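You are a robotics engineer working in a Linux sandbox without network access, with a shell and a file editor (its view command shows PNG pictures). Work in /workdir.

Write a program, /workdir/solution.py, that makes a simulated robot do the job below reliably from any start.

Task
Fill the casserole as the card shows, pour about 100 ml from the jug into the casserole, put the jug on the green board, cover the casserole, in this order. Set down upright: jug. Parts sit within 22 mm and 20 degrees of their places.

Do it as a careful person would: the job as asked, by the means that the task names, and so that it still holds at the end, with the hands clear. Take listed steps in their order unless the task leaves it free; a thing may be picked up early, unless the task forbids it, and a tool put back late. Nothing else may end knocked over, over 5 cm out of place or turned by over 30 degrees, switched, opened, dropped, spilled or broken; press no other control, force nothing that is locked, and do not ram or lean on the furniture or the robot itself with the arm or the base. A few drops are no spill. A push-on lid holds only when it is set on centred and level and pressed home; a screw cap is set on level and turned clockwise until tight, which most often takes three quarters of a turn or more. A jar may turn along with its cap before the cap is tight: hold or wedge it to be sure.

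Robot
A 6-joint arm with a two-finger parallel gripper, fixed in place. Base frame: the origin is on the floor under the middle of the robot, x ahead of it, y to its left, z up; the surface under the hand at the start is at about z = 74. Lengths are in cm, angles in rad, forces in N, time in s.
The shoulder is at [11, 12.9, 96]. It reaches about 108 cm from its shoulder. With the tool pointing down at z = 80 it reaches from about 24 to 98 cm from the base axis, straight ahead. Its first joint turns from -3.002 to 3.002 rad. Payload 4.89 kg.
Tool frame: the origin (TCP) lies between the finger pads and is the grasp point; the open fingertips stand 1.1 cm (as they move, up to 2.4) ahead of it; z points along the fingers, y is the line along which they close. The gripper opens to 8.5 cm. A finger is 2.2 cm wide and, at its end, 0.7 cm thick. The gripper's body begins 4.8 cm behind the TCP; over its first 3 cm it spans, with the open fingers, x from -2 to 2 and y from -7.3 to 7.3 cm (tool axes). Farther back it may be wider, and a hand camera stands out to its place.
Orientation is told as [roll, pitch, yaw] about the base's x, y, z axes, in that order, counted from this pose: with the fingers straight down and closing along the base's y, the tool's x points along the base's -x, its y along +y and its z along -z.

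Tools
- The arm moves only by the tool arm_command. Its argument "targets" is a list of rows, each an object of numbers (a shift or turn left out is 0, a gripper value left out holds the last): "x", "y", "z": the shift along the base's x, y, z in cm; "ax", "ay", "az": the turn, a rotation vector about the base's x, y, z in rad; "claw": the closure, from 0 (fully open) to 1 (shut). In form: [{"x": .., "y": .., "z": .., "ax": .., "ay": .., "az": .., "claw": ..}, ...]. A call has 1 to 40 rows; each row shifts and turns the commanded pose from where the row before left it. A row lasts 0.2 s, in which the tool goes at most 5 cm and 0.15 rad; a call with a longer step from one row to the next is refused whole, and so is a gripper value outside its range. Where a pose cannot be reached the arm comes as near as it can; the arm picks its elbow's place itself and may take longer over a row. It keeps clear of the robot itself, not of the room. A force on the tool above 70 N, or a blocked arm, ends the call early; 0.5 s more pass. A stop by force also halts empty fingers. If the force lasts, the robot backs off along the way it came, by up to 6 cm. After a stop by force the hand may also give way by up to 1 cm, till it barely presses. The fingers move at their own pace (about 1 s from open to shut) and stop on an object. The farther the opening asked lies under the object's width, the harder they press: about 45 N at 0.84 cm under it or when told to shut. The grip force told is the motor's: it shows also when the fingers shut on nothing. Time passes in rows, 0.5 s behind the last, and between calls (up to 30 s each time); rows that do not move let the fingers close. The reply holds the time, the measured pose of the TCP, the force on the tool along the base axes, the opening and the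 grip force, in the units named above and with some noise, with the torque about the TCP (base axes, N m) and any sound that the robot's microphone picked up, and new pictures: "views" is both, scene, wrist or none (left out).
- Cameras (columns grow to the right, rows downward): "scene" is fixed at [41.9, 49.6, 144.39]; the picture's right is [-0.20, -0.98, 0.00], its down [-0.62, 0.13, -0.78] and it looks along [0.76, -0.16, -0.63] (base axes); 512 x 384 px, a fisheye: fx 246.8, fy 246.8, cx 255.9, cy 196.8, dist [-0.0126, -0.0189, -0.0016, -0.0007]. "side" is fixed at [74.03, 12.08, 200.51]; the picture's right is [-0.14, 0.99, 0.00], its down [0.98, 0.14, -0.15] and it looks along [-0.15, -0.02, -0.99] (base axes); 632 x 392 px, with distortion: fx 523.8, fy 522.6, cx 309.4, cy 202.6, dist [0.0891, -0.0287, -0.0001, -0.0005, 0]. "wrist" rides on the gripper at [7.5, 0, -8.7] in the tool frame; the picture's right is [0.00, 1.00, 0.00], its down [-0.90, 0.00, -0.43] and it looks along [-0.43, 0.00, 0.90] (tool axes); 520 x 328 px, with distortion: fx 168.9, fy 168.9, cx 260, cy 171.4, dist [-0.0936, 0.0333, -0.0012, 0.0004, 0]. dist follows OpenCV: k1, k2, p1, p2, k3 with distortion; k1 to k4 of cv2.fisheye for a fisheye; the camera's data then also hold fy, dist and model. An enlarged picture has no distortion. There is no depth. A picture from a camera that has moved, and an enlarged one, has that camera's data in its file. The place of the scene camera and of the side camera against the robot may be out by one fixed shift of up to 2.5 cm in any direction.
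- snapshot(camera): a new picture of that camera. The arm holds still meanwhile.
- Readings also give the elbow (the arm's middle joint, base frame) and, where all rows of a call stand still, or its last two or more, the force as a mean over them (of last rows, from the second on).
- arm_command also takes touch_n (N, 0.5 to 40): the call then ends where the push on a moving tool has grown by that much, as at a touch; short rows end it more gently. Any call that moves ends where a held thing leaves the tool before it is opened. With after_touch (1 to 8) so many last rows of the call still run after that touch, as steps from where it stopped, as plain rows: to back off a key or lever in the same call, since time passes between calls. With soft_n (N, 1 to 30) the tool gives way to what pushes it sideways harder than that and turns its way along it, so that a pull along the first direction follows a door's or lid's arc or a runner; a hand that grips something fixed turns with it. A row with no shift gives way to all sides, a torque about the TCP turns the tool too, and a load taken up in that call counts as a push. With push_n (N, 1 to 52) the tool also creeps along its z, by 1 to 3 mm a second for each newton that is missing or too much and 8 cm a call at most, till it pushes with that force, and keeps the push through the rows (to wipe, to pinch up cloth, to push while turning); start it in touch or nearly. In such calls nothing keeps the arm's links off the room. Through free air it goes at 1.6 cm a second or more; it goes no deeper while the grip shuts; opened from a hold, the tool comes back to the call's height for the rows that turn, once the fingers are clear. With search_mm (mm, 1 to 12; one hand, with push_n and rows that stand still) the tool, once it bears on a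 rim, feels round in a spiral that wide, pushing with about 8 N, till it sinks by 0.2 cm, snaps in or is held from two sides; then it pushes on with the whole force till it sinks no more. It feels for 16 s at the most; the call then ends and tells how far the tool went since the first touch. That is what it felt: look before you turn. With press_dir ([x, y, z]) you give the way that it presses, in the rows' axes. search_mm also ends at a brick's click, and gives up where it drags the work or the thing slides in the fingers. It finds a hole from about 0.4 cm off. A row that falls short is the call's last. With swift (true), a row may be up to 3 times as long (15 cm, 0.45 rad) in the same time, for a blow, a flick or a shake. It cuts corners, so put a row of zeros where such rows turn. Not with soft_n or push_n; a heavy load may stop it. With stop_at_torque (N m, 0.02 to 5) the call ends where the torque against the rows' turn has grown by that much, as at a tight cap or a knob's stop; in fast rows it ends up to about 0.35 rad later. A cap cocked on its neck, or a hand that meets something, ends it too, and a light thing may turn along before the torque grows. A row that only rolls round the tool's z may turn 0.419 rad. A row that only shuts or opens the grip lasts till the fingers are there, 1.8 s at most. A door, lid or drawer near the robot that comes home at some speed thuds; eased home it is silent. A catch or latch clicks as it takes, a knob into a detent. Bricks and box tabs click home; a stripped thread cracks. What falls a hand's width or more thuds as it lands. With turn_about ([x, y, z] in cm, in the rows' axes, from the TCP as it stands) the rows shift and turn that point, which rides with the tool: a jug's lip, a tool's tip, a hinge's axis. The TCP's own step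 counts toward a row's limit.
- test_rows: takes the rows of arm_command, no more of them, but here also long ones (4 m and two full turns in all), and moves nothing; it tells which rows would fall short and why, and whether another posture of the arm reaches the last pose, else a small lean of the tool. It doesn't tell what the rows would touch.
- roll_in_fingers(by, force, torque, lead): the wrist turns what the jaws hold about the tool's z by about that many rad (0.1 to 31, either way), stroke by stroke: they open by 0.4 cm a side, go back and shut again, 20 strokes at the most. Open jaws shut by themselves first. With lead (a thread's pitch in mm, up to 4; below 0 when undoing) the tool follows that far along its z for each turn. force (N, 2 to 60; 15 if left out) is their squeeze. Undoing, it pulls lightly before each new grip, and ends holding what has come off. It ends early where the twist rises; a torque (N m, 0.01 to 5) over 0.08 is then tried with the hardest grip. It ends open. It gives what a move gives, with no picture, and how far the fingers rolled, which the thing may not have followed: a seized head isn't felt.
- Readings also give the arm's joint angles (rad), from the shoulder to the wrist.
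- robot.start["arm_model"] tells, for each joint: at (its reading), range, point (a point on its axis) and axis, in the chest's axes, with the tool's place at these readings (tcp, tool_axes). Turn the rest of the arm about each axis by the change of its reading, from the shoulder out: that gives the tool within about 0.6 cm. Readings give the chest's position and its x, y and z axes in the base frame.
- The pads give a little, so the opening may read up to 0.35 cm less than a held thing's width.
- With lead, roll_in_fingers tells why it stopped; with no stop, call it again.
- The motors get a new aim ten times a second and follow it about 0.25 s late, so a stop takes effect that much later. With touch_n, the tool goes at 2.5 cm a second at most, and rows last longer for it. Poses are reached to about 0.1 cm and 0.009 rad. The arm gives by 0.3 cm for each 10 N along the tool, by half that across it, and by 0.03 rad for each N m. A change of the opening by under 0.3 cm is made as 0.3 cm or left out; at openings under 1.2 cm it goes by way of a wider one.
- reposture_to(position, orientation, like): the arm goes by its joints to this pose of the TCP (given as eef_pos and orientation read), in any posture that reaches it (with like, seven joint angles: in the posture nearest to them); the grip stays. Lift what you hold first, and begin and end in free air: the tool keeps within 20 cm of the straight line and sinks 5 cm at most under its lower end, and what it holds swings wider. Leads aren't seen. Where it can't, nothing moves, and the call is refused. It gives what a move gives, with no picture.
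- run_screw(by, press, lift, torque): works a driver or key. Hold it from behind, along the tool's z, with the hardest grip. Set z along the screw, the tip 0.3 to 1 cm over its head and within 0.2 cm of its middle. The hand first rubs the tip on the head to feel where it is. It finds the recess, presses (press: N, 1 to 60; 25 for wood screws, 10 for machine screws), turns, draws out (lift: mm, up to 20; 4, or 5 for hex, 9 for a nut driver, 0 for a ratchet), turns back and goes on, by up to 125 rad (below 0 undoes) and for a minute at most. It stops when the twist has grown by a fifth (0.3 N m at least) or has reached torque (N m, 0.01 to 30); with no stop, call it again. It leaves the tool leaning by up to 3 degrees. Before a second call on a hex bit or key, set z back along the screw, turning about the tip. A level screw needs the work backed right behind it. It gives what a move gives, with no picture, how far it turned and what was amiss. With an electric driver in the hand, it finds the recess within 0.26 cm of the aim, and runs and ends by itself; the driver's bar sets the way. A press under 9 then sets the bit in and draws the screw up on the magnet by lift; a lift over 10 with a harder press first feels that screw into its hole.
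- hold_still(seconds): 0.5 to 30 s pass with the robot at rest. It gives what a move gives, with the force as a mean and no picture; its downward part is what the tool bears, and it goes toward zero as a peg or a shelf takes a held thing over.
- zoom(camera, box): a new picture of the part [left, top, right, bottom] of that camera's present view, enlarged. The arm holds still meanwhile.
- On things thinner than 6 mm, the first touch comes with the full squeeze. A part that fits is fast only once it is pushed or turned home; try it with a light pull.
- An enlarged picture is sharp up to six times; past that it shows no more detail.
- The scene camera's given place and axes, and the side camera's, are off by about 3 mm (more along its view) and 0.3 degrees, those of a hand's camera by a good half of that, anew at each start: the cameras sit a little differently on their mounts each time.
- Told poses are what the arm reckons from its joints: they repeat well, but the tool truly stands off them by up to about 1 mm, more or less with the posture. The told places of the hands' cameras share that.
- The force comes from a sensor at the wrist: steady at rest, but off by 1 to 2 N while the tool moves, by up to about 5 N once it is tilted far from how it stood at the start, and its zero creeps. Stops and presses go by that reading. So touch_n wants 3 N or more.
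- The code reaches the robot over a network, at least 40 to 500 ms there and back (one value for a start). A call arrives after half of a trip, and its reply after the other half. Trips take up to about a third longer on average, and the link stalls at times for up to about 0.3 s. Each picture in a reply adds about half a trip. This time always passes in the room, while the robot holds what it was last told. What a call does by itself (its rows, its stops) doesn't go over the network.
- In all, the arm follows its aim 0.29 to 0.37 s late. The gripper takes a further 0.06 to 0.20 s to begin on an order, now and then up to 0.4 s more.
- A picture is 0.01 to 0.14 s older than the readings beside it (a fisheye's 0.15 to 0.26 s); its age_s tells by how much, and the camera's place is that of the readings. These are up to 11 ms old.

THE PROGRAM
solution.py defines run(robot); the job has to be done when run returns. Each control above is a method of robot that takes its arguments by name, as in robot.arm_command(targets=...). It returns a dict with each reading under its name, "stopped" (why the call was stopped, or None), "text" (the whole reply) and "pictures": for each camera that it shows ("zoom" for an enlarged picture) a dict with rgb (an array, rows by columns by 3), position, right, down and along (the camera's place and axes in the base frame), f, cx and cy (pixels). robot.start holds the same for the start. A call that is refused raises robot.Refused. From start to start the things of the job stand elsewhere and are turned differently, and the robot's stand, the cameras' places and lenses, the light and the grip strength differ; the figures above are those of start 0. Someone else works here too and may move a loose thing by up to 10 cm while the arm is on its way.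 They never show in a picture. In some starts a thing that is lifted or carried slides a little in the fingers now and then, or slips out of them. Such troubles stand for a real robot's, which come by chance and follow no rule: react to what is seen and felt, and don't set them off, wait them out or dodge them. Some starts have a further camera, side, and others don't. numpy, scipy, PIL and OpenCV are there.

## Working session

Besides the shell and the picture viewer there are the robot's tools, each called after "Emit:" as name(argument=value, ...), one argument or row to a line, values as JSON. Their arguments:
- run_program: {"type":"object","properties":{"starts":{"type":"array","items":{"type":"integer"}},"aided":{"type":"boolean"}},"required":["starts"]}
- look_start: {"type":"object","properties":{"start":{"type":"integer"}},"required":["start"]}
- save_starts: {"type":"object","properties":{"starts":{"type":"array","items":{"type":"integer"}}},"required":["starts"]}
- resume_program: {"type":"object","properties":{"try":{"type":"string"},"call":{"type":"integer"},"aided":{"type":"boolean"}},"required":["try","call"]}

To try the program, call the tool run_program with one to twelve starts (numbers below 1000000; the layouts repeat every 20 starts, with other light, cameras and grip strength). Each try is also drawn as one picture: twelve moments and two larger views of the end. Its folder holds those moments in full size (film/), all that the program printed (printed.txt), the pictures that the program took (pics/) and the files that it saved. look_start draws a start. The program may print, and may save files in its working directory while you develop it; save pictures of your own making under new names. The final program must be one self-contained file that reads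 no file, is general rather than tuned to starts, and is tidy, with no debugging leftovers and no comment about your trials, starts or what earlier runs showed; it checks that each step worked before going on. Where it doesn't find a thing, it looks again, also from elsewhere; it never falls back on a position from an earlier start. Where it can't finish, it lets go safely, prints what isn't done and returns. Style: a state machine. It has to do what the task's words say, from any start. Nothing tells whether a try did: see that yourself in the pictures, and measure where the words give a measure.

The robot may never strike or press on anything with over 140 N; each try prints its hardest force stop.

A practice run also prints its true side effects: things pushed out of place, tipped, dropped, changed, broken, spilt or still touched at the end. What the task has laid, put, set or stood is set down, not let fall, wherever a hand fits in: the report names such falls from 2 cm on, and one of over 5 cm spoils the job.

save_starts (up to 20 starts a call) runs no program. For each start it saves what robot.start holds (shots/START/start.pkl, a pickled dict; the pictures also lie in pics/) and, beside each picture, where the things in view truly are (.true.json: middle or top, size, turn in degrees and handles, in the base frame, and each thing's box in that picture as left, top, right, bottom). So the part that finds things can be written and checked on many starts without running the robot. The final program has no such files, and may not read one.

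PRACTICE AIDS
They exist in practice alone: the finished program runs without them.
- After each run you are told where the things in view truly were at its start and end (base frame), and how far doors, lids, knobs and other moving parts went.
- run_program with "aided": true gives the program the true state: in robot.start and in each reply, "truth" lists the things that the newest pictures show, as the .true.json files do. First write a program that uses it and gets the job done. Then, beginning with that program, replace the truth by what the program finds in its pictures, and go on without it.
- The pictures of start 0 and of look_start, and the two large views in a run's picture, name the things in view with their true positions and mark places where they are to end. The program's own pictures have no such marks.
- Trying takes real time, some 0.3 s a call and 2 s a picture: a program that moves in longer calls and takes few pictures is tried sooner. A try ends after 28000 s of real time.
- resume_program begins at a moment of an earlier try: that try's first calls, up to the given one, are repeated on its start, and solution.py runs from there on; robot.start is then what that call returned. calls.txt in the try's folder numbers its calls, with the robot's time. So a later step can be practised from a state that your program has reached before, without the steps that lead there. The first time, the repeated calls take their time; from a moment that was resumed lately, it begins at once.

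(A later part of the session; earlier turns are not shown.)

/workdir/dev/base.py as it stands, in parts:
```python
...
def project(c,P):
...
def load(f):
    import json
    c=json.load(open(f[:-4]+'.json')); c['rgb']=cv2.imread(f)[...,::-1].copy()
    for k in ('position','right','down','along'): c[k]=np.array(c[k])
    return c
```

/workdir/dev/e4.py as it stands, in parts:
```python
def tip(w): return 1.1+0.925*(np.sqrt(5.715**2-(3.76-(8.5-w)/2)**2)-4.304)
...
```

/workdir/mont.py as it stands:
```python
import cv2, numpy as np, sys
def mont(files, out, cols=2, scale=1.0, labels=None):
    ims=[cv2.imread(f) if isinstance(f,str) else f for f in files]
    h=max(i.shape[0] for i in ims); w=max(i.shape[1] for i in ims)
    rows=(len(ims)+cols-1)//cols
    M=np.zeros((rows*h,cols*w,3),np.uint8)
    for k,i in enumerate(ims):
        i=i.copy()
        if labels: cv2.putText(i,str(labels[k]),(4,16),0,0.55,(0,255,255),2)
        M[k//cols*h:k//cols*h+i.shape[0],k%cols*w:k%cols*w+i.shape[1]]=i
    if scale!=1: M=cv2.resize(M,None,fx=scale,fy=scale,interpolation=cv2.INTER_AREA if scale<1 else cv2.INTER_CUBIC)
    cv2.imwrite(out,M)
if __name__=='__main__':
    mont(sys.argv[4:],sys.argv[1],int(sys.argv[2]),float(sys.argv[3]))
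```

View /workdir/v/a.png

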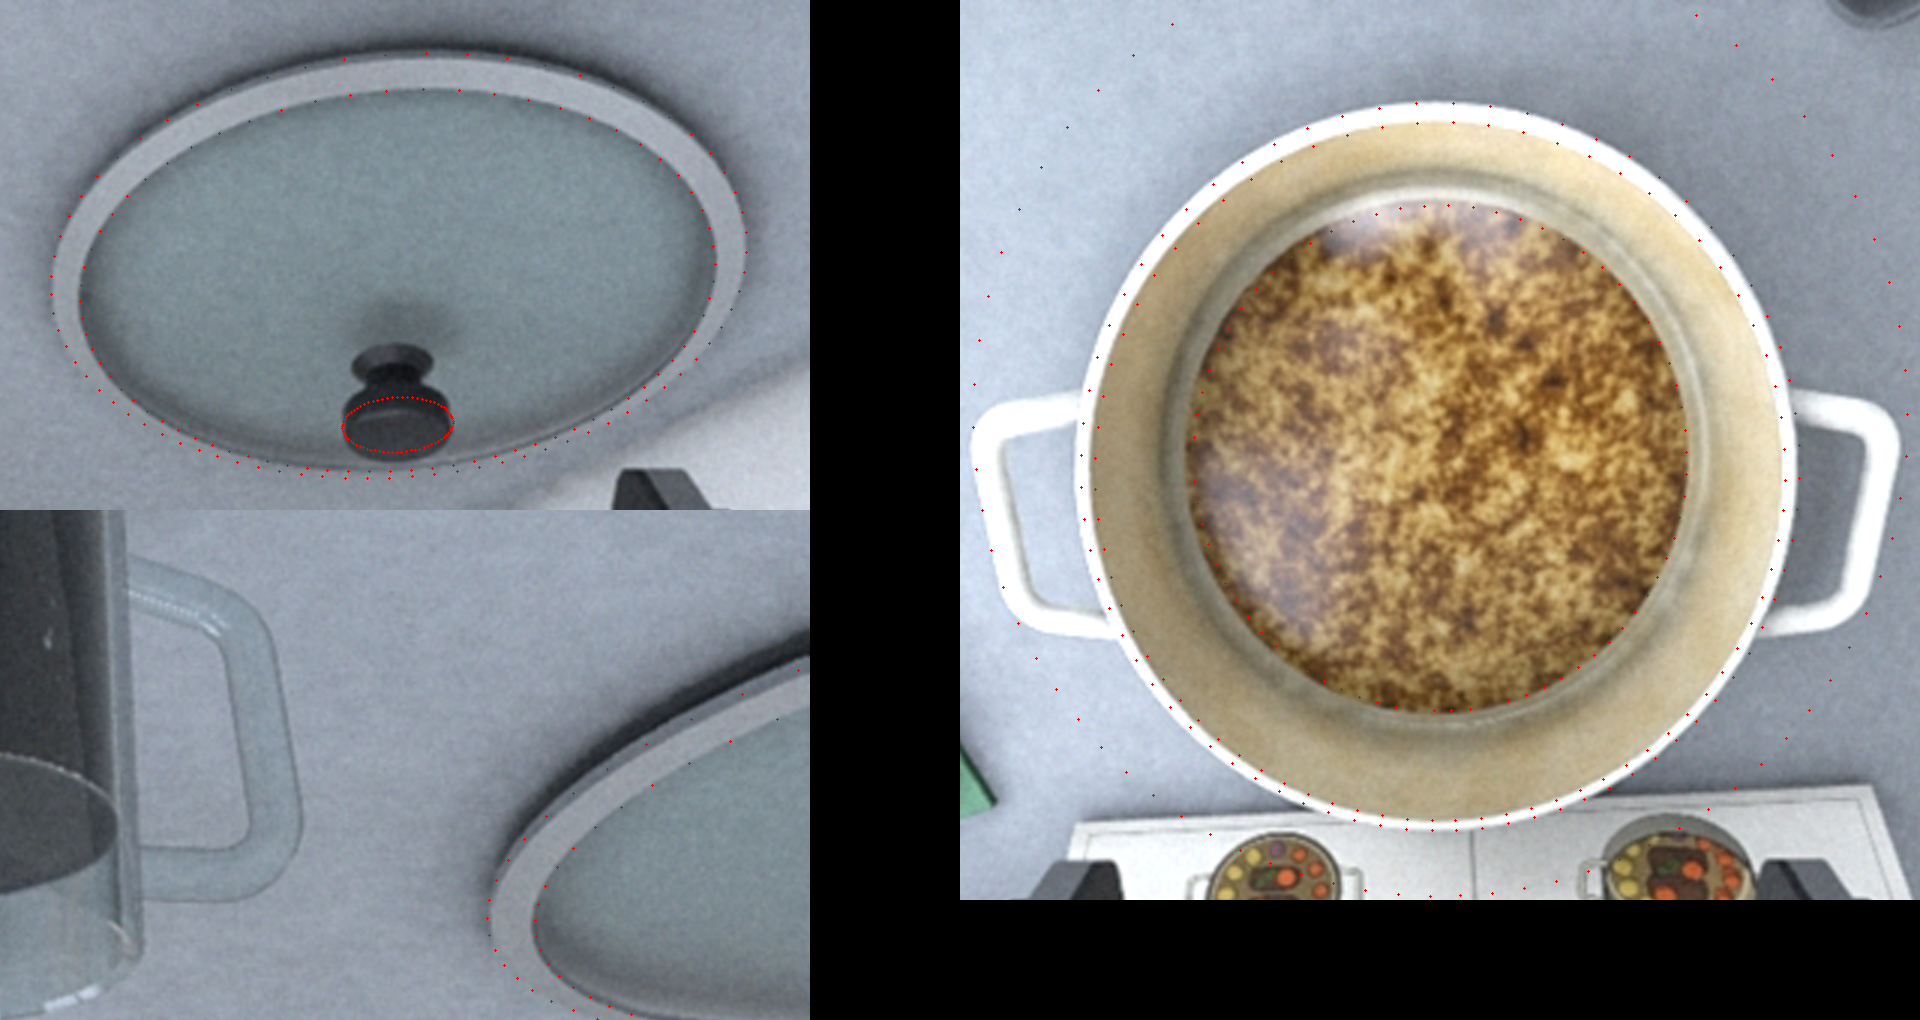

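```bash
cd /workdir
cat > dev/t4.py <<'E'
import sys; sys.path[:0]=['dev','.']
from base import *
from scipy.optimize import least_squares
np.set_printoptions(precision=2,suppress=True,linewidth=200)
c=load('runs/002_start4/pics/001_zoom.png')
U=np.array([[99,469],[724,465],[760,44],[48,47]])/1.3
def corners(q):
    x,y,a,w,h,t=q; r=np.array([np.sin(a),-np.cos(a),0]); f=np.array([np.cos(a),np.sin(a),0]); up=f*np.sin(t)+[0,0,np.cos(t)]
    o=np.array([x,y,74.2]); return np.array([o-r*w/2,o+r*w/2,o+r*w/2+up*h,o-r*w/2+up*h])
s=least_squares(lambda q:(project(c,corners(q))-U).ravel(),[75,-65,-0.8,38,28,0.5]); print(s.x,np.degrees(s.x[5]),s.fun)
c=load('runs/003_start0/pics/009_zoom.png')
E
python3 dev/t4.py; python3 -c "
from mont import *
import pickle
D=[pickle.load(open(f'runs/004_start{i}/data.pkl','rb')) for i in (1,5)]
b=lambda p:p['rgb'][...,::-1]
mont([b(D[1]['board']),b(D[1]['survey1']),cv2.resize(cv2.imread('shots/10/pics/000_side.png')[30:194,240:500],None,fx=2,fy=2),cv2.resize(cv2.imread('shots/9/pics/000_scene.png')[60:224,252:512],None,fx=2,fy=2)],'v/a.png',4,1.0)"
```

```text
[ 79.88 -60.56  -0.79  41.91  29.83   0.53] 30.60988908919032 [-0.02 -0.24 -0.02  0.24  0.02 -0.24  0.02  0.24]
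```

View /workdir/v/a.png

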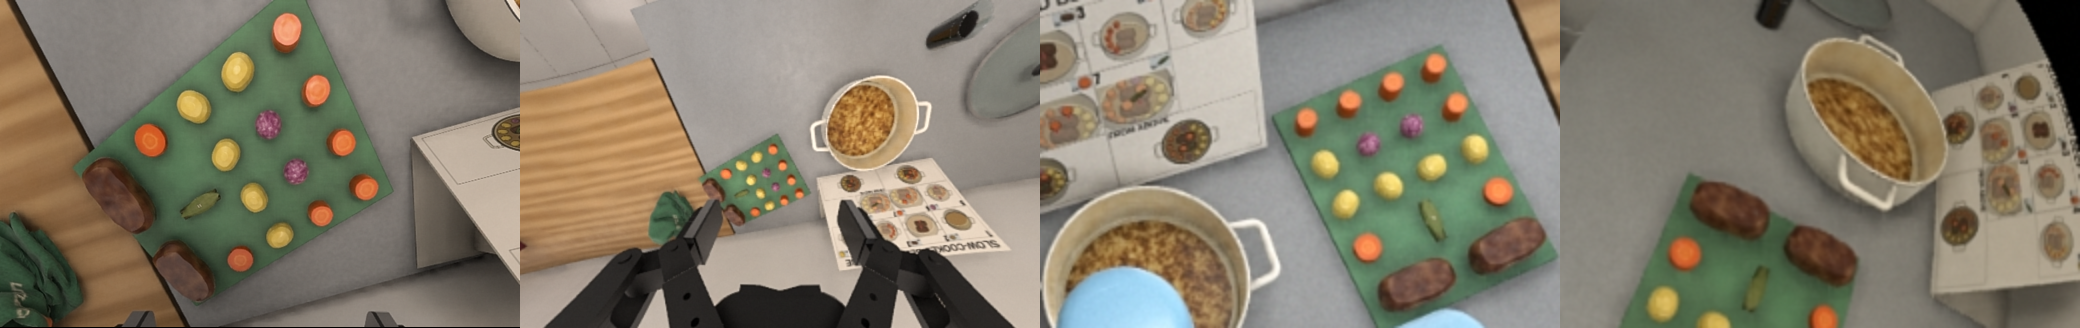

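```bash
cd /workdir; mkdir -p src; cat > src/a_head.py <<'E'
"""Fill the casserole as the card shows, pour in 100 ml, put the jug on the board and put the lid on.

A state machine that works from the hand's camera, the wrist force and the grip width.
Lengths are in cm, angles in rad, volumes in ml.
"""
import itertools
from collections import namedtuple

import cv2
import numpy as np
from scipy.ndimage import gaussian_filter1d
from scipy.spatial.transform import Rotation

# ---------------------------------------------------------------- the things and the recipe

TABLE_GUESS = 74.0
BOARD_SIZE, BOARD_TOP = (31.5, 25.0), 0.8
POT_FLOOR, POT_HEIGHT, POT_INNER, POT_OUTER, POT_HANDLE = 0.53, 8.5, 12.45, 13.0, 17.2
CARD_WIDTH, CARD_HEIGHT, CARD_LEAN = 42.0, 29.7, np.radians(30)
LID_OUTER, LID_INNER, LID_RING, LID_SKIRT = 13.1, 12.0, 1.05, 0.6
KNOB_RADIUS, KNOB_UNDER, KNOB_TOP = 2.0, 4.5, 5.7
JUG_OUTER, JUG_BORE, JUG_FLOOR, JUG_HEIGHT, JUG_SPOUT, JUG_HANDLE = 2.75, 2.43, 0.5, 9.0, 3.5, 5.35
POUR_ML = 100.0

# half: half length and width; profile: (height, scale) of its sections; square: their superellipse power;
# hue, spread, chroma: its colour against the table's; tips: fingertips over its foot; squeeze: grip under its width.
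Kind = namedtuple('Kind', 'name half profile square hue spread chroma tips squeeze oriented')
BEEF = Kind('beef joint', (5.0, 2.5), ((0, .9), (.9, 1), (2.8, 1), (3.8, .86)), 3.6, -27, 20, .12, 1.0, .55, True)
CHUNK = Kind('carrot chunk', (1.47, 1.47), ((0, 1), (2.8, .92)), 2, -43, 12, .35, .5, .42, False)
POTATO = Kind('potato half', (1.9, 1.6), ((0, .95), (.5, 1), (1.1, .96), (1.7, .8), (2.2, .52), (2.5, .2)),
              2, -80, 11, .3, .25, .45, True)
SHALLOT = Kind('shallot', (1.53, 1.53), ((0, .45), (.5, .82), (1, .97), (1.5, 1), (2.1, .9), (2.7, .62), (3.3, .18)),
               2, 28, 25, .2, .5, .43, False)
ROUND = Kind('carrot round', (1.83, 1.83), ((0, 1), (1.2, .98)), 2, -43, 12, .35, .25, .42, False)
HERB = Kind('herb bundle', (3.2, .85), ((0, .9), (.9, 1)), 2.6, -100, 15, .2, .25, .35, True)

# A place in the casserole as the card's plan has it: x to the right handle, y towards the card.
Place = namedtuple('Place', 'kind x y rise yaw')


def ring(kind, degrees):
    angle = np.radians(degrees)
    return Place(kind, 8.8 * np.cos(angle), 8.8 * np.sin(angle), 0.0, angle)


RECIPE = ([Place(BEEF, 0.0, y, 0.0, 0.0) for y in (3.2, -3.2)]
          + [ring(CHUNK, degrees) for degrees in (120, 150, 180, 210, 240)]
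          + [ring(POTATO, degrees) for degrees in (60, 30, 0, -30, -60)]
          + [ring(SHALLOT, degrees) for degrees in (90, 270)]
          + [Place(ROUND, 2.2, 3.15, 3.8, 0.0), Place(ROUND, -2.3, -3.15, 3.8, np.radians(40)),
             Place(HERB, 1.9, -3.15, 3.8, np.radians(40))])

# A thing as it was seen: where it stands, the height of its foot, its turn and how well it was seen (0 to 1).
Spot = namedtuple('Spot', 'xy z yaw quality')


class Unfinished(Exception):
    """A step cannot be completed."""


# ---------------------------------------------------------------- geometry

UP = np.array([0.0, 0.0, 1.0])
FINGERS_DOWN = np.diag([-1.0, 1.0, -1.0])


def turn(vector):
    return Rotation.from_rotvec(vector).as_matrix()


def heading(angle):
    return np.array([np.cos(angle), np.sin(angle), 0.0])


def bearing(vector):
    return float(np.arctan2(vector[1], vector[0]))


def wrap(angle, period=2 * np.pi):
    return (angle + period / 2) % period - period / 2


def at(xy, z):
    return np.array([xy[0], xy[1], z], float)


def distance(a, b):
    return float(np.hypot(a[0] - b[0], a[1] - b[1]))


def hand(yaw, pitch=0.0, roll=0.0):
    """The tool's axes with the fingers down, tipped forward by pitch and to the left by roll."""
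    return turn(yaw * UP) @ turn([0, -pitch, 0]) @ turn([roll, 0, 0]) @ FINGERS_DOWN


def circle(xy, z, radius, count=48):
    angle = np.linspace(0, 2 * np.pi, count, endpoint=False)
    return np.c_[xy[0] + radius * np.cos(angle), xy[1] + radius * np.sin(angle), np.full(count, z)]


def height(kind):
    return kind.profile[-1][0]


def piece_points(kind, xy, z, yaw):
    """Points on the surface of a piece that stands upright."""
    unit = circle((0, 0), 0, 1, 32)[:, :2]
    section = np.sign(unit) * np.abs(unit) ** (2 / kind.square) * kind.half
    points = np.vstack([np.c_[section * scale, np.full(len(section), rise)] for rise, scale in kind.profile])
    return points @ turn(yaw * UP).T + at(xy, z)


def card_corners(xy, z, yaw):
    """The card's corners, from the middle of its lower edge and the direction in which it is read."""
    across = heading(yaw + np.pi / 2) * CARD_WIDTH / 2
    rise = CARD_HEIGHT * (heading(yaw) * np.sin(CARD_LEAN) + UP * np.cos(CARD_LEAN))
    return at(xy, z) + np.array([across, -across, rise - across, rise + across])


def fingertip(width):
    """How far the fingertips stand ahead of the TCP; they swing forward as they close."""
    return 1.1 + 0.925 * (np.sqrt(5.715 ** 2 - (width / 2 - 0.49) ** 2) - 4.304)


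def finger_balls(width):
    """One finger as balls (x, y, z, radius) in the tool frame."""
    half, tip = width / 2, fingertip(width)
    pad = [(x, half + .35, tip - back, .35) for x in (-.75, 0, .75) for back in (.35, 1.2, 2.2, 3.3)]
    links = [(0, half + .7, tip - 1.9, .55), (0, half + .9, tip - 3.4, .7), (0, 4.6 + .15 * width, -8.2, 1.1)]
    for x in (-.7, .7):
        links += [(x, half + .9, tip - 4.6, .8), (x, half + 2.3, tip - 5.2, .8), (x, half + 2.5, tip - 7, .8)]
    return np.array(pad + links)


def hand_balls(width):
    """The whole hand with its camera and the wrist as balls in the tool frame."""
    finger = finger_balls(width)
    body = [(0, 0, -9.8, 3.8), (0, 0, -13, 4), (0, 0, -18, 4.6), (0, 0, -24, 5.5), (7.8, 0, -9.6, 2.5)]
    return np.vstack([finger, finger * [1, -1, 1, 1], body])

E
cat > src/b_vision.py <<'E'

# ---------------------------------------------------------------- pictures

def pixels(camera, points):
    """Where points of the room appear in a camera's picture; far outside it if they are not ahead of it."""
    offset = np.asarray(points, float) - camera['position']
    depth = offset @ camera['along']
    ahead = np.maximum(depth, 1e-3)
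    x, y = offset @ camera['right'] / ahead, offset @ camera['down'] / ahead
    if camera.get('dist') is not None:
        k1, k2, p1, p2, k3 = camera['dist']
        square = x * x + y * y
        bounded = np.minimum(square, 4.5)
        gain = 1 + k1 * bounded + k2 * bounded ** 2 + k3 * bounded ** 3
        x, y = (x * gain + 2 * p1 * x * y + p2 * (square + 2 * x * x),
                y * gain + 2 * p2 * x * y + p1 * (square + 2 * y * y))
    found = np.stack([camera['cx'] + camera['f'] * x, camera['cy'] + camera.get('fy', camera['f']) * y], -1)
    return np.where(depth[..., None] > 1e-3, np.clip(found, -1e4, 1e4), -1e4)


def neutral_grey(rgb):
    """The commonest nearly neutral colour of a picture."""
    colours = cv2.GaussianBlur(rgb, (0, 0), 2)[::3, ::3].reshape(-1, 3) + 4.0
    colours = colours[colours.min(1) > 0.5 * np.median(colours)]
    tint = np.log(colours[:, [0, 2]] / colours[:, [1]])
    centre = np.zeros(2)
    for reach in (0.3, 0.2, 0.12, 0.08):
        near = np.linalg.norm(tint - centre, axis=1) < reach
        if near.any():
            centre, grey = np.median(tint[near], 0), np.median(colours[near], 0)
        elif reach == 0.3:
            return np.median(colours, 0)
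    return grey


class View:
    """A picture of the hand's camera, as red/green, blue/green and brightness against the table's grey (logs)."""

    def __init__(self, picture, grey, position, axes, width):
        self.camera = picture
        self.eye = np.asarray(picture['position'], float)
        logs = np.log((cv2.GaussianBlur(picture['rgb'].astype(np.float32), (0, 0), 0.9) + 4) / np.float32(grey))
        self.colour = np.dstack([logs[..., 0] - logs[..., 1], logs[..., 2] - logs[..., 1], logs.mean(2)])
        self.free = np.ones(logs.shape[:2], np.float32)
        corners = np.array(list(itertools.product((-1.05, 1.05), repeat=3)))
        finger = np.vstack([ball[:3] + ball[3] * corners for ball in finger_balls(width) if ball[2] > -6.5])
        pad = finger[finger[:, 2] > fingertip(width) - 4]
        links = np.vstack([finger[finger[:, 2] < fingertip(width) - 3], [[2, 1, -6.3], [2, 7, -6.3]]])
        for part in (pad, pad * [1, -1, 1], links, links * [1, -1, 1], circle((0, 0), -6.3, 3.3)):
            outline = pixels(picture, part @ axes.T + position)
            cv2.fillConvexPoly(self.free, cv2.convexHull(np.round(outline).astype(np.int32)), 0)

    def read(self, image, places):
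        """An image's values at a table of pixel places, and which of these are neither hidden nor outside."""
        places = places.astype(np.float32)
        values = cv2.remap(image, places, None, cv2.INTER_LINEAR, borderMode=cv2.BORDER_REPLICATE)
        return values, cv2.remap(self.free, places, None, cv2.INTER_LINEAR) > 0.99

    def probe(self, image, points):
        """An image's values where a table of points of the room appears."""
        return self.read(image, pixels(self.camera, points))

    def likeness(self, hue, spread, chroma):
        """How much each pixel has a hue (degrees), with at least some chroma."""
        tint = cv2.GaussianBlur(self.colour[..., :2], (0, 0), 0.8)
        off = wrap(np.degrees(np.arctan2(tint[..., 1], tint[..., 0])) - hue, 360)
        strength = np.clip(np.hypot(tint[..., 0], tint[..., 1]) / chroma * 2 - 1, 0, 1)
        return (np.exp(-(off / spread) ** 4) * strength).astype(np.float32)


class Plan:
    """A view redrawn as a map of a level plane."""

    def __init__(self, view, xy, z, half, step):
        self.view, self.step = view, step
        span = np.arange(-half, half + step / 2, step)
        x, y = np.meshgrid(xy[0] + span, xy[1] + span)
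        self.points = np.dstack([x, y, np.full_like(x, z)])
        self.places = pixels(view.camera, self.points)
        self.colour, self.seen = view.read(view.colour, self.places)

    def draw(self, image):
        return self.view.read(image, self.places)[0]

    def mean(self, image, kernel, least=0.6):
        """The mean of a map under a kernel at every place; NaN where too little of the kernel is seen."""
        kernel = np.float32(kernel) / np.sum(kernel)
        seen = self.seen.astype(np.float32)
        share = cv2.filter2D(seen, -1, kernel, borderType=cv2.BORDER_CONSTANT)
        total = cv2.filter2D(np.float32(image) * seen, -1, kernel, borderType=cv2.BORDER_CONSTANT)
        return np.where(share > least, total / np.maximum(share, 1e-3), np.nan)

    def band(self, image, inner, outer, least=0.6):
        count = int(outer / self.step) + 1
        radius = np.hypot(*np.mgrid[-count:count + 1, -count:count + 1]) * self.step
        return self.mean(image, (radius >= inner) & (radius <= outer), least)

    def apart(self, xy):
        return np.hypot(self.points[..., 0] - xy[0], self.points[..., 1] - xy[1])

    def peaks(self, score, least, gap, most):
        """The best places of a score as (xy, score, cell), best first."""
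        score, found = np.nan_to_num(score, nan=-9.0), []
        while len(found) < most and score.max() > least:
            cell = np.unravel_index(score.argmax(), score.shape)
            found.append((self.points[cell][:2], float(score[cell]), cell))
            score = np.where(self.apart(self.points[cell]) < gap, -9.0, score)
        return found


def fit_outline(view, shape, start, spans, inside=None, strong=0.3):
    """Fit the outlines of the convex bodies shape(parameters) to a picture's edges.

    inside is an image that is high within the outlines. Gives the parameters and the share of the outlines found.
    """
    best, spans = np.array(start, float), np.array(spans, float)
    grid = np.array(list(itertools.product(*[np.linspace(-1, 1, 9) if span else [0] for span in spans])))
    support = 0.0
    for shrink in (1, 0.4, 0.15, 0.05):
        bodies = [pixels(view.camera, body) for body in shape(best)]
        nudged = [[pixels(view.camera, body) for body in shape(best + nudge)] for nudge in np.diag(spans * 0.01)]
        places, normals, rates = [], [], []
        for index, body in enumerate(bodies):
            hull = cv2.convexHull(body.astype(np.float32), returnPoints=False).ravel()
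            hull = np.r_[hull, hull[0]]
            run = np.r_[0, np.cumsum(np.linalg.norm(np.diff(body[hull], axis=0), axis=1))]
            stations = (np.arange(72) + 0.5) / 72 * run[-1]
            along = [np.c_[np.interp(stations, run, b[hull, 0]), np.interp(stations, run, b[hull, 1])]
                     for b in [body] + [other[index] for other in nudged]]
            tangent = np.roll(along[0], -1, 0) - np.roll(along[0], 1, 0)
            normal = tangent[:, ::-1] * [1, -1] / (np.linalg.norm(tangent, axis=1, keepdims=True) + 1e-9)
            places.append(along[0])
            normals.append(normal)
            rates.append(np.stack([((moved - along[0]) * normal).sum(1) * 100 * shrink for moved in along[1:]], 1))
        places, normals, rates = np.vstack(places), np.vstack(normals), np.vstack(rates)
        reach = int(min(np.abs(rates).sum(1).max(), 150)) + 8
        lines = places[:, None] + normals[:, None] * np.arange(-reach, reach + 1)[None, :, None]
        colour, seen = view.read(view.colour, lines)
        seen = cv2.erode(seen.astype(np.uint8), np.ones((1, 5), np.uint8)) > 0
        edge = np.linalg.norm(gaussian_filter1d(colour, 1.2, axis=1, order=1), axis=2) * 5 / strong
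        edge = np.tanh(edge)
        if inside is not None:
            falls = -gaussian_filter1d(view.read(inside, lines)[0], 1.5, axis=1, order=1) * 5
            edge = 0.6 * edge + 0.6 * np.clip(falls, -1, 1)
        used = seen[:, reach]
        if used.mean() < 0.3:
            return best, 0.0
        edge = np.where(seen, edge, np.median(edge[seen]))
        soft = gaussian_filter1d(edge, max(np.median(np.abs(rates).max(1)) / 8, 0.5), axis=1)[used]
        shifts = np.clip(grid @ rates[used].T + reach, 0, 2 * reach - 1e-3)
        low, rows = shifts.astype(int), np.arange(used.sum())
        part = shifts - low
        choice = np.argmax((soft[rows, low] * (1 - part) + soft[rows, low + 1] * part).mean(1))
        best = best + grid[choice] * spans * shrink
        on = np.clip(np.round(shifts[choice]).astype(int), 1, 2 * reach - 1)
        support = np.mean(np.max([edge[used][rows, on + k] for k in (-1, 0, 1)], axis=0) > 0.4)
    return best, float(support)


# ---------------------------------------------------------------- finding the things

def spot_pot(view, table):
    """Likely places of the casserole: a warm disc with neutral surroundings."""
    plan = Plan(view, view.eye, table + POT_HEIGHT, 90, 0.5)
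    warm = plan.draw(view.likeness(-58, 40, 0.14))
    score = plan.band(warm, 0, POT_INNER) - plan.band(warm, POT_OUTER + 0.5, POT_OUTER + 3, 0.5)
    return [xy for xy, _, _ in plan.peaks(score, 0.55, 15, 2)]


def fit_pot(view, xy, table, reach=1.5, rise=0.0):
    """The casserole's place from its rim and its turn (either way round) from its handles."""
    def rim(p):
        return [circle(p, p[2] + POT_HEIGHT, POT_INNER), circle(p, p[2] + POT_HEIGHT, POT_OUTER)]

    found, quality = fit_outline(view, rim, [xy[0], xy[1], table], [reach, reach, rise], strong=0.25)
    yaws = np.radians(np.arange(0, 180, 0.5))
    bar = np.array([(16.7, y) for y in np.linspace(-2.8, 2.8, 8)]
                   + [(x, side * (4.15 - 0.12 * (x - 13.5))) for x in np.linspace(13.5, 15.8, 5) for side in (1, -1)])
    outward = np.array([(1, 0)] * 8 + [(0, 1), (0, -1)] * 5)
    shade = []
    for shift in (0, 1, -1):
        spots = (bar + shift * outward) @ [1, 1j]
        spots = np.r_[spots, -spots][None] * np.exp(1j * yaws)[:, None]
        points = np.dstack([spots.real, spots.imag, np.full(spots.shape, POT_HEIGHT - 1.3)]) + found
        shade.append(view.probe(view.colour[..., 2], points))
    seen = shade[0][1] & shade[1][1] & shade[2][1]
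    stands_out = np.clip(shade[0][0] - np.maximum(shade[1][0], shade[2][0]), -0.1, 0.5) * seen
    score = gaussian_filter1d(stands_out.sum(1) / np.maximum(seen.sum(1), 18), 3, mode='wrap')
    yaw = yaws[score.argmax()] if score.max() > 0.08 else None
    return Spot(found[:2], found[2], yaw, quality)


def find_card(view, pot):
    """The card's lower edge, looked for behind the casserole."""
    away = pot.yaw + np.pi / 2
    plan = Plan(view, pot.xy, pot.z, 60, 0.3)
    nearer = view.eye + (at(pot.xy, pot.z + POT_HEIGHT) - view.eye) / (1 - POT_HEIGHT / (view.eye[2] - pot.z))
    plan.seen &= plan.apart(nearer) > POT_OUTER * 1.35
    best = (0.12, None, None)
    for yaw in away + np.radians(np.arange(-30, 31, 3)):
        cells = np.dstack(np.mgrid[-80:81, -80:81][::-1]) * plan.step
        ahead, aside = cells @ heading(yaw)[:2], np.abs(cells @ heading(yaw + np.pi / 2)[:2]) - CARD_WIDTH / 2
        depth = np.minimum(ahead, -aside)
        near = ahead < 3
        score = (plan.mean(plan.colour[..., 2], near & (depth > 0) & (depth < 1), 0.3)
                 - plan.mean(plan.colour[..., 2], near & (depth < 0) & (depth > -1), 0.3))
        ends = near & (aside > -2) & (ahead > 0.5)
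        score += (plan.mean(plan.colour[..., 2], ends & (aside < 0), 0.3)
                  - plan.mean(plan.colour[..., 2], ends & (aside > 0) & (aside < 2), 0.3))
        score[plan.apart(at(pot.xy, 0) + 20 * heading(away)) > 20] = np.nan
        for xy, value, _ in plan.peaks(score / 2, best[0], 1, 1):
            best = (value, xy, yaw)
    if best[1] is None:
        return None
    found, quality = fit_outline(view, lambda p: [card_corners(p, pot.z + 0.2, p[2])], [*best[1], best[2]],
                                 [1.5, 1.5, 0.05], strong=0.2)
    return Spot(found[:2], pot.z, found[2], quality)


def find_board(view, table):
    """The green board; its quality tells how much of it is in view."""
    plan = Plan(view, view.eye, table + BOARD_TOP, 90, 0.3)
    green = (plan.draw(view.likeness(-139, 17, 0.26)) > 0.5) & plan.seen
    green = cv2.morphologyEx(green.astype(np.uint8), cv2.MORPH_OPEN, np.ones((2, 2), np.uint8))
    green = cv2.morphologyEx(green, cv2.MORPH_CLOSE, np.ones((5, 5), np.uint8))
    best = None
    for contour in cv2.findContours(green, cv2.RETR_EXTERNAL, cv2.CHAIN_APPROX_SIMPLE)[0]:
        centre, size, degrees = cv2.minAreaRect(contour)
        ratio = np.sort(size)[::-1] * plan.step / BOARD_SIZE
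        filled = cv2.contourArea(cv2.convexHull(contour)) * plan.step ** 2 / np.prod(BOARD_SIZE)
        quality = min(filled, 1) - np.abs(ratio - 1).sum() / 2
        if quality > (0.25 if best is None else best.quality):
            yaw = np.radians(degrees + (90 if size[0] < size[1] else 0))
            best = Spot(plan.points[0, 0, :2] + np.array(centre) * plan.step, table + BOARD_TOP, yaw, quality)
    return best


def piece_likeness(view, kind):
    like = view.likeness(kind.hue, kind.spread, kind.chroma)
    if kind is BEEF:
        like *= np.clip((-0.1 - view.colour[..., 2]) / 0.2, 0, 1)
    return like


def fit_piece(view, kind, xy, z, yaw, reach=0.8, like=None):
    """The pose of a piece near a guess; its quality joins the outline's and the colour's agreement."""
    like = piece_likeness(view, kind) if like is None else like
    swing = 0.0 if not kind.oriented else 1.6 if kind is POTATO else 0.35
    start = [xy[0], xy[1], yaw]
    for spans in ([reach, reach, swing], [0.2, 0.2, swing / 4]):
        start, support = fit_outline(view, lambda p: [piece_points(kind, p, z, p[2])], start, spans, like)
    outline = pixels(view.camera, piece_points(kind, start, z, start[2]))
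    hull = cv2.convexHull(outline.astype(np.float32))[:, 0]
    middle = hull.mean(0)
    spokes = middle + (hull - middle)[None] * np.array([0.3, 0.55, 0.8, 1.25])[:, None, None]
    values, seen = view.read(like, spokes)
    if seen[:3].mean() < 0.7:
        return Spot(start[:2], z, start[2], 0.0)
    within, around = values[:3][seen[:3]].mean(), (values[3] * seen[3]).mean()
    return Spot(start[:2], z, start[2], support * float(np.clip((within - around) / 0.45, 0, 1)))


def find_pieces(view, kind, xy, z, half, most=8):
    """The pieces of a kind that stand at height z near a place."""
    like = piece_likeness(view, kind)
    plan = Plan(view, xy, z + height(kind) / 2, half + 7, 0.2)
    drawn = plan.draw(like)
    count = int((kind.half[0] + 2) / plan.step)
    cells = np.dstack(np.mgrid[-count:count + 1, -count:count + 1][::-1]) * plan.step
    yaws = np.radians(np.arange(0, 180, 15)) if kind.half[0] > 1.5 * kind.half[1] else [0.0]
    scores = []
    for yaw in yaws:
        local = np.abs(cells @ turn(yaw * UP)[:2, :2])
        within, gap, around = [((local / (np.array(kind.half) + grow)) ** kind.square).sum(2) < 1
                               for grow in (-0.2, 0.5, 1.3)]
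        scores.append(np.nan_to_num(plan.mean(drawn, within) - plan.mean(drawn, around & ~gap, 0.4)))
    score = np.where(plan.apart(xy) < half, np.max(scores, 0), 0)
    found = []
    for place, _, cell in plan.peaks(score, 0.25, 1.2 * kind.half[0] + 0.5, most):
        spot = fit_piece(view, kind, place, z, yaws[np.argmax([s[cell] for s in scores])], like=like)
        rival = {CHUNK.name: ROUND, ROUND.name: CHUNK}.get(kind.name)
        if rival and fit_piece(view, rival, place, z, 0.0, like=like).quality > spot.quality:
            continue
        if spot.quality > 0.45 and all(distance(spot.xy, other.xy) > kind.half[1] for other in found):
            found.append(spot)
    return found


def spot_lid(view, table):
    """Likely places of the lid: a darker disc within a lighter ring, with a dark knob."""
    plan = Plan(view, view.eye, table + LID_RING, 90, 0.3)
    shade = np.clip(plan.colour[..., 2], -0.7, 0.4)
    ring_step = plan.band(shade, LID_INNER + 0.1, LID_OUTER - 0.2) - plan.band(shade, LID_INNER - 1.3, LID_INNER - 0.2)
    tinted = plan.band(np.hypot(plan.colour[..., 0], plan.colour[..., 1]), 0, LID_OUTER)
    found = []
    for xy, _, _ in plan.peaks(np.where(tinted < 0.16, ring_step, 0), 0.07, 8, 4):
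        rings = np.stack([circle(xy, table + KNOB_TOP - 0.7, radius, 16) for radius in (0.8, 6.0)])
        values, _ = view.probe(view.colour[..., 2], rings)
        if np.median(values[1]) - np.median(values[0]) > 0.2:
            found.append(xy)
    return found


def fit_lid(view, xy, z, reach=1.5):
    """The place of the lid, whose skirt stands at height z, from its ring and its knob."""
    def lid(p):
        knob = np.vstack([circle(p, z + KNOB_UNDER, KNOB_RADIUS), circle(p, z + KNOB_TOP - 0.2, KNOB_RADIUS)])
        return [circle(p, z + LID_RING, LID_INNER), circle(p, z + LID_RING - 0.1, LID_OUTER), knob]

    found, quality = fit_outline(view, lid, xy, [reach, reach], strong=0.2)
    return Spot(found, z, 0.0, quality)


def spot_jug(view, table, taken):
    """Likely places of the jug: a small dark patch on the bare table, away from the (xy, radius) that are taken."""
    plan = Plan(view, view.eye, table + JUG_HEIGHT / 2, 70, 0.3)
    shade = np.clip(plan.colour[..., 2], -1.5, 0.1)
    around = plan.band(np.abs(plan.colour[..., 2]), 5.5, 8)
    score = -plan.band(shade, 0, JUG_BORE - 0.4) - 1.5 * around
    score[plan.band(np.hypot(plan.colour[..., 0], plan.colour[..., 1]), 0, 5) > 0.25] = np.nan
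    for xy, radius in taken:
        score[plan.apart(xy) < radius] = np.nan
    return [xy for xy, _, _ in plan.peaks(score, 0.25, 8, 3)]


def fit_jug(view, xy, table, reach=1.2):
    """The jug from above: its place from the wine and the rim, and the direction of its handle."""
    dark = np.clip(-view.colour[..., 2] / 1.2, 0, 1)
    found, quality = fit_outline(view, lambda p: [circle(p, p[2], JUG_BORE)], [xy[0], xy[1], table + 6.5],
                                 [reach, reach, 2.5], dark, strong=0.8)
    yaws = np.radians(np.arange(360))

    def shade(spots, z):
        spots = np.asarray(spots)[None] * np.exp(1j * yaws)[:, None]
        points = np.dstack([spots.real, spots.imag, np.zeros(spots.shape)]) + at(found, table + z)
        return view.probe(view.colour[..., 2], points)[0]

    bar = np.linspace(3.5, JUG_HANDLE - 0.4, 16)
    within = np.mean([shade(bar + 1j * y, 7.5) for y in (-0.35, -0.3, 0.3, 0.35)], 0)
    beside = np.minimum(*[np.mean([shade(bar + 1j * side * y, 7.5) for y in (0.65, 0.8)], 0) for side in (1, -1)])
    handle = np.clip(beside - within, -0.05, 0.3).mean(1)
    tip = np.linspace(-0.3, 0.3, 7)
    spout = np.clip(shade(1j * (JUG_SPOUT + 0.3) + tip, JUG_HEIGHT) - shade(1j * (JUG_SPOUT - 0.2) + tip, JUG_HEIGHT),
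                    -0.05, 0.15).mean(1)
    score = gaussian_filter1d(handle + 0.5 * spout, 1.5, mode='wrap')
    clear = score.max() - np.max(np.roll(score, -score.argmax())[25:-25]) > 0.025
    return Spot(found[:2], table, yaws[score.argmax()], quality if clear else 0.0)

E
cat > dev/lib.py <<'E'
import sys,pickle,json,glob,time; sys.path[:0]=['/workdir']
from mont import mont
exec(''.join(open(f).read() for f in sorted(glob.glob('/workdir/src/*.py'))))
np.set_printoptions(precision=2,suppress=True,linewidth=200)
def load(f):
    c=json.load(open(f[:-4]+'.json')); c['rgb']=cv2.imread(f)[...,::-1].copy()
    for k in ('position','right','down','along'): c[k]=np.array(c[k])
    return c
AX=np.array([[0,1,0],[-.9026,0,-.4304],[-.4304,0,.9026]]).T
def mkview(p,grey,w=8.5):
    R=np.array([p['right'],p['down'],p['along']]).T@AX.T
    return View(p,grey,p['position']-R@[7.5,0,-8.8],R,w)
def tablegrey(p,xy):
    v=mkview(p,[1,1,1]); pl=Plan(v,xy,74,24,0.5); m=pl.seen&(pl.apart(xy)>19)&(pl.apart((0,0))<np.hypot(*xy))
    return np.median(pl.draw(p['rgb'])[m],0)+4.
def over(v,bodies,im=None,s=1):
    if im is None:
        im=v.camera['rgb'][...,::-1].copy(); im[v.free==0]//=2; im[v.free==0,0]=120
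    for b in bodies:
        h=cv2.convexHull(np.round(pixels(v.camera,b)*16).astype(np.int32)); cv2.polylines(im,[h],True,(0,0,255),1,cv2.LINE_AA,4)
    return im
KN={'seared beef joint':BEEF,'carrot chunk':CHUNK,'potato half':POTATO,'peeled shallot':SHALLOT,'carrot round':ROUND}
E
cat > dev/t5.py <<'E'
exec(open('dev/lib.py').read())
ims=[]
for i in range(10):
    d=pickle.load(open(f'runs/004_start{i}/data.pkl','rb')); pot=[t for t in d['truth'] if t['name']=='casserole'][0]; c=np.array(pot['centre'][:2])
    s0=pickle.load(open(f'shots/{i}/start.pkl','rb'))['pictures']['wrist']
    g=tablegrey(d['pot'],c); g0=neutral_grey(s0['rgb'])
    print('==',i,'grey diff',np.log(g0/g0[1])-np.log(g/g[1]))
    t=time.time()
    for k in('survey0','survey1','survey2'):
        v=mkview(d[k],g0); P=spot_pot(v,74); v=mkview(d[k],g); b=find_board(v,74); L=spot_lid(v,74); J=spot_jug(v,74,[(c,15)]+[(l,14) for l in L])
        print(k,'pot',*[p-c for p in P],'| board',b and (b.xy,round(b.quality,2)),'| lid',*L,'| jug',*J)
    v=mkview(d['pot'],g); p=fit_pot(v,c+[.8,-.7],74.5,1.5,3); print('pot',p.xy-c,round(p.z,2),round(np.degrees(wrap(p.yaw-np.radians(pot['yaw']),np.pi)),1),round(p.quality,2),end=' ')
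    p=p._replace(yaw=np.radians(pot['yaw']),z=74)
    k=min(('survey0','survey1','survey2'),key=lambda k:distance(d[k]['position'],c)); v=mkview(d[k],g); cd=find_card(v,p)
    print('card',cd and ((cd.xy-c)@turn(p.yaw*UP)[:2,:2],round(np.degrees(cd.yaw-p.yaw-np.pi/2)),round(cd.quality,2)),round(time.time()-t,1))
    if cd: ims.append(over(v,[card_corners(cd.xy,74.2,cd.yaw)]))
mont(ims[:8],'v/a.png',4,0.9)
E
python3 dev/t5.py
```

```text
== 0 grey diff [ 0.01  0.   -0.02]
survey0 pot [-0.1  -0.38] | board (array([ 76.71, -31.29]), np.float64(0.88)) | lid [64.9  55.52] | jug [89.4   2.62] [50.4  29.92] [ 77.1  -12.08]
survey1 pot [-0.23 -0.28] | board (array([ 76.35, -31.24]), np.float64(0.96)) | lid [65.17 52.32] | jug [50.37 29.72] [87.27  3.32] [86.67 21.62]
survey2 pot | board (array([ 75.92, -30.96]), np.float64(0.88)) | lid | jug [ 20.36 -31.55] [ 60.26 -22.55] [ 72.56 -18.65]
pot [-0.04 -0.23] 74.16 0.5 1.0 card (array([11.96, 10.1 ]), -24, 0.69) 3.2
== 1 grey diff [ 0.02  0.   -0.01]
survey0 pot | board (array([ 45.53, -26.5 ]), np.float64(0.94)) | lid | jug
survey1 pot [-0.16 -0.1 ] | board (array([ 45.4 , -26.86]), np.float64(0.94)) | lid [116.64  49.3 ] | jug [46.94 31.8 ] [81.74 26.4 ] [108.74  36.9 ]
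survey2 pot [-0.44 -0.48] | board None | lid [57.96 56.12] | jug [45.56 35.92] [19.46 44.92] [44.96 -9.08]
pot [-0.27 -0.1 ] 74.31 0.5 1.0 card (array([-11.7 ,  19.96]), -9, 0.63) 3.6
== 2 grey diff [ 0.    0.   -0.01]
survey0 pot [-0.29 -0.23] | board (array([ 34.41, -77.96]), np.float64(0.89)) | lid [ 92.31 -21.83] | jug [ 61.31 -23.43] [ 19.01 -70.53]
survey1 pot [-0.23 -0.29] | board (array([ 37.94, -76.9 ]), np.float64(0.64)) | lid [ 92.07 -22.09] [48.87 11.21] | jug [ 59.87 -25.49] [36.47 -8.39]
survey2 pot | board None | lid [ 92.25 -22.39] | jug [ 59.45 -23.99] [34.55 15.61] [45.35 37.21]
pot [-0.1 -0.1] 74.2 -0.5 1.0 card (array([-18.11,  11.99]), 34, 0.42) 2.8
== 3 grey diff [ 0.    0.   -0.02]
survey0 pot | board (array([ 55.47, -17.94]), np.float64(0.93)) | lid | jug [ 21.76 -30.63]
survey1 pot [-0.24  0.36] | board (array([ 55.3 , -18.12]), np.float64(0.94)) | lid [124.86  55.26] | jug [49.16 36.26] [86.36 27.56] [86.36  9.56]
survey2 pot [ 0.03 -0.04] | board (array([ 55.28, -18.18]), np.float64(0.8)) | lid [73.43 59.06] | jug [49.03 37.06] [20.83 43.96] [86.83  9.16]
pot [-0.16 -0.01] 74.5 0.5 1.0 card (array([16.35, 10.04]), -33, 0.44) 2.3
== 4 grey diff [ 0.01  0.   -0.02]
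survey0 pot [-0.31 -0.19] | board (array([ 26.84, -68.84]), np.float64(0.95)) | lid [104.89 -27.19] | jug [ 71.19 -26.09] [ 22.29 -29.99] [ 26.49 -51.89]
survey1 pot [ 0.33 -0.7 ] | board (array([ 29.73, -66.82]), np.float64(0.56)) | lid [105.63 -27.7 ] [ 42.63 -12.1 ] | jug [ 70.73 -27.8 ] [ 74.63 -70.7 ] [49.13 15.1 ]
survey2 pot | board None | lid [106.15 -28.17] | jug [ 70.05 -26.47] [34.95 14.93] [47.25 35.93]
pot [-0.01 -0.16] 74.05 0.5 0.99 card (array([-0.6 , 29.81]), 30, 0.0) 2.3
== 5 grey diff [ 0.03  0.   -0.02]
survey0 pot [ 14.1  -61.29] | board (array([ 81.13, -30.16]), np.float64(0.95)) | lid | jug [ 22.   -30.09]
survey1 pot [-0.29  0.16] | board (array([ 81.05, -29.97]), np.float64(0.96)) | lid | jug [49.11 32.96] [64.71 49.76]
survey2 pot [-0.03  0.18] | board (array([ 80.69, -28.96]), np.float64(0.94)) | lid [64.37 54.48] [122.57 -10.62] [97.37  2.58] | jug [48.97 30.68] [21.07 40.88]
pot [ 0.05 -0.01] 74.24 0.0 1.0 card (array([19.13, 20.65]), 7, 0.53) 2.3
== 6 grey diff [ 0.01  0.   -0.  ]
survey0 pot | board (array([ 55.49, -24.37]), np.float64(0.95)) | lid | jug [  92.15 -102.78] [ 21.65 -30.48] [  84.95 -106.98]
survey1 pot [ 0.02 -0.37] | board (array([ 55.56, -24.29]), np.float64(0.96)) | lid [77.32 50.23] | jug [50.22 31.23] [87.12  3.63] [88.32 25.53]
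survey2 pot [-0.65 -0.33] | board (array([ 55.85, -22.54]), np.float64(0.7)) | lid [79.35 52.77] [127.35  47.97] | jug [50.15 31.07] [116.75  74.57] [21.35 40.37]
pot [-0.16 -0.1 ] 73.94 0.0 0.99 card (array([-15.8 ,  17.37]), 26, 0.41) 2.3
== 7 grey diff [-0.    0.    0.01]
survey0 pot [-0.3   0.28] | board (array([ 64.36, -29.82]), np.float64(0.79)) | lid [75.   54.08] [127.2   47.78] | jug [49.4  34.78] [116.3   76.18] [ 66.2  -10.82]
survey1 pot [-0.29 -0.47] | board (array([ 63.6 , -30.14]), np.float64(0.95)) | lid | jug [49.51 34.13] [74.41 53.33] [86.71  2.93]
survey2 pot | board (array([ 63.37, -30.04]), np.float64(0.94)) | lid | jug [  94.25 -102.65] [ 21.95 -30.05]
pot [-0.1  -0.01] 73.86 0.5 0.99 card (array([-17.5 ,  14.98]), 31, 0.45) 2.4
== 8 grey diff [ 0.02  0.   -0.01]
survey0 pot [-0.16 -0.32] | board (array([ 23.64, -68.49]), np.float64(0.95)) | lid [ 99.24 -25.22] | jug [ 65.24 -19.92] [ 34.04 -55.62]
survey1 pot [ 0.46 -0.36] | board (array([ 27.19, -67.1 ]), np.float64(0.45)) | lid [ 98.46 -25.76] [ 33.66 -53.36] | jug [ 64.16 -21.66] [36.86 -8.46] [48.26 16.14]
survey2 pot | board None | lid [ 98.57 -25.85] | jug [ 63.67 -20.55] [35.17 14.85] [45.67 36.45]
pot [ 0.11 -0.33] 74.24 0.0 0.99 card (array([6.82, 0.21]), -25, 0.42) 2.4
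== 9 grey diff [-0.  0. -0.]
survey0 pot [-0.43  0.06] | board (array([ 27.81, -61.73]), np.float64(0.95)) | lid [ 86.27 -10.74] | jug [ 61.87 -16.54] [  93.07 -103.84]
survey1 pot [-0.31 -0.13] | board (array([ 30.55, -59.42]), np.float64(0.67)) | lid [ 86.39 -11.13] | jug [ 60.79 -18.13] [36.49 -4.63] [ 44.29 -54.13]
survey2 pot | board None | lid [ 86.76 -11.63] | jug [ 61.46 -20.13] [34.76 14.67] [ 68.36 -28.53]
pot [-0.23 -0.12] 73.94 0.5 0.99 card (array([-15.24,  32.05]), -27, 0.0) 2.3
```

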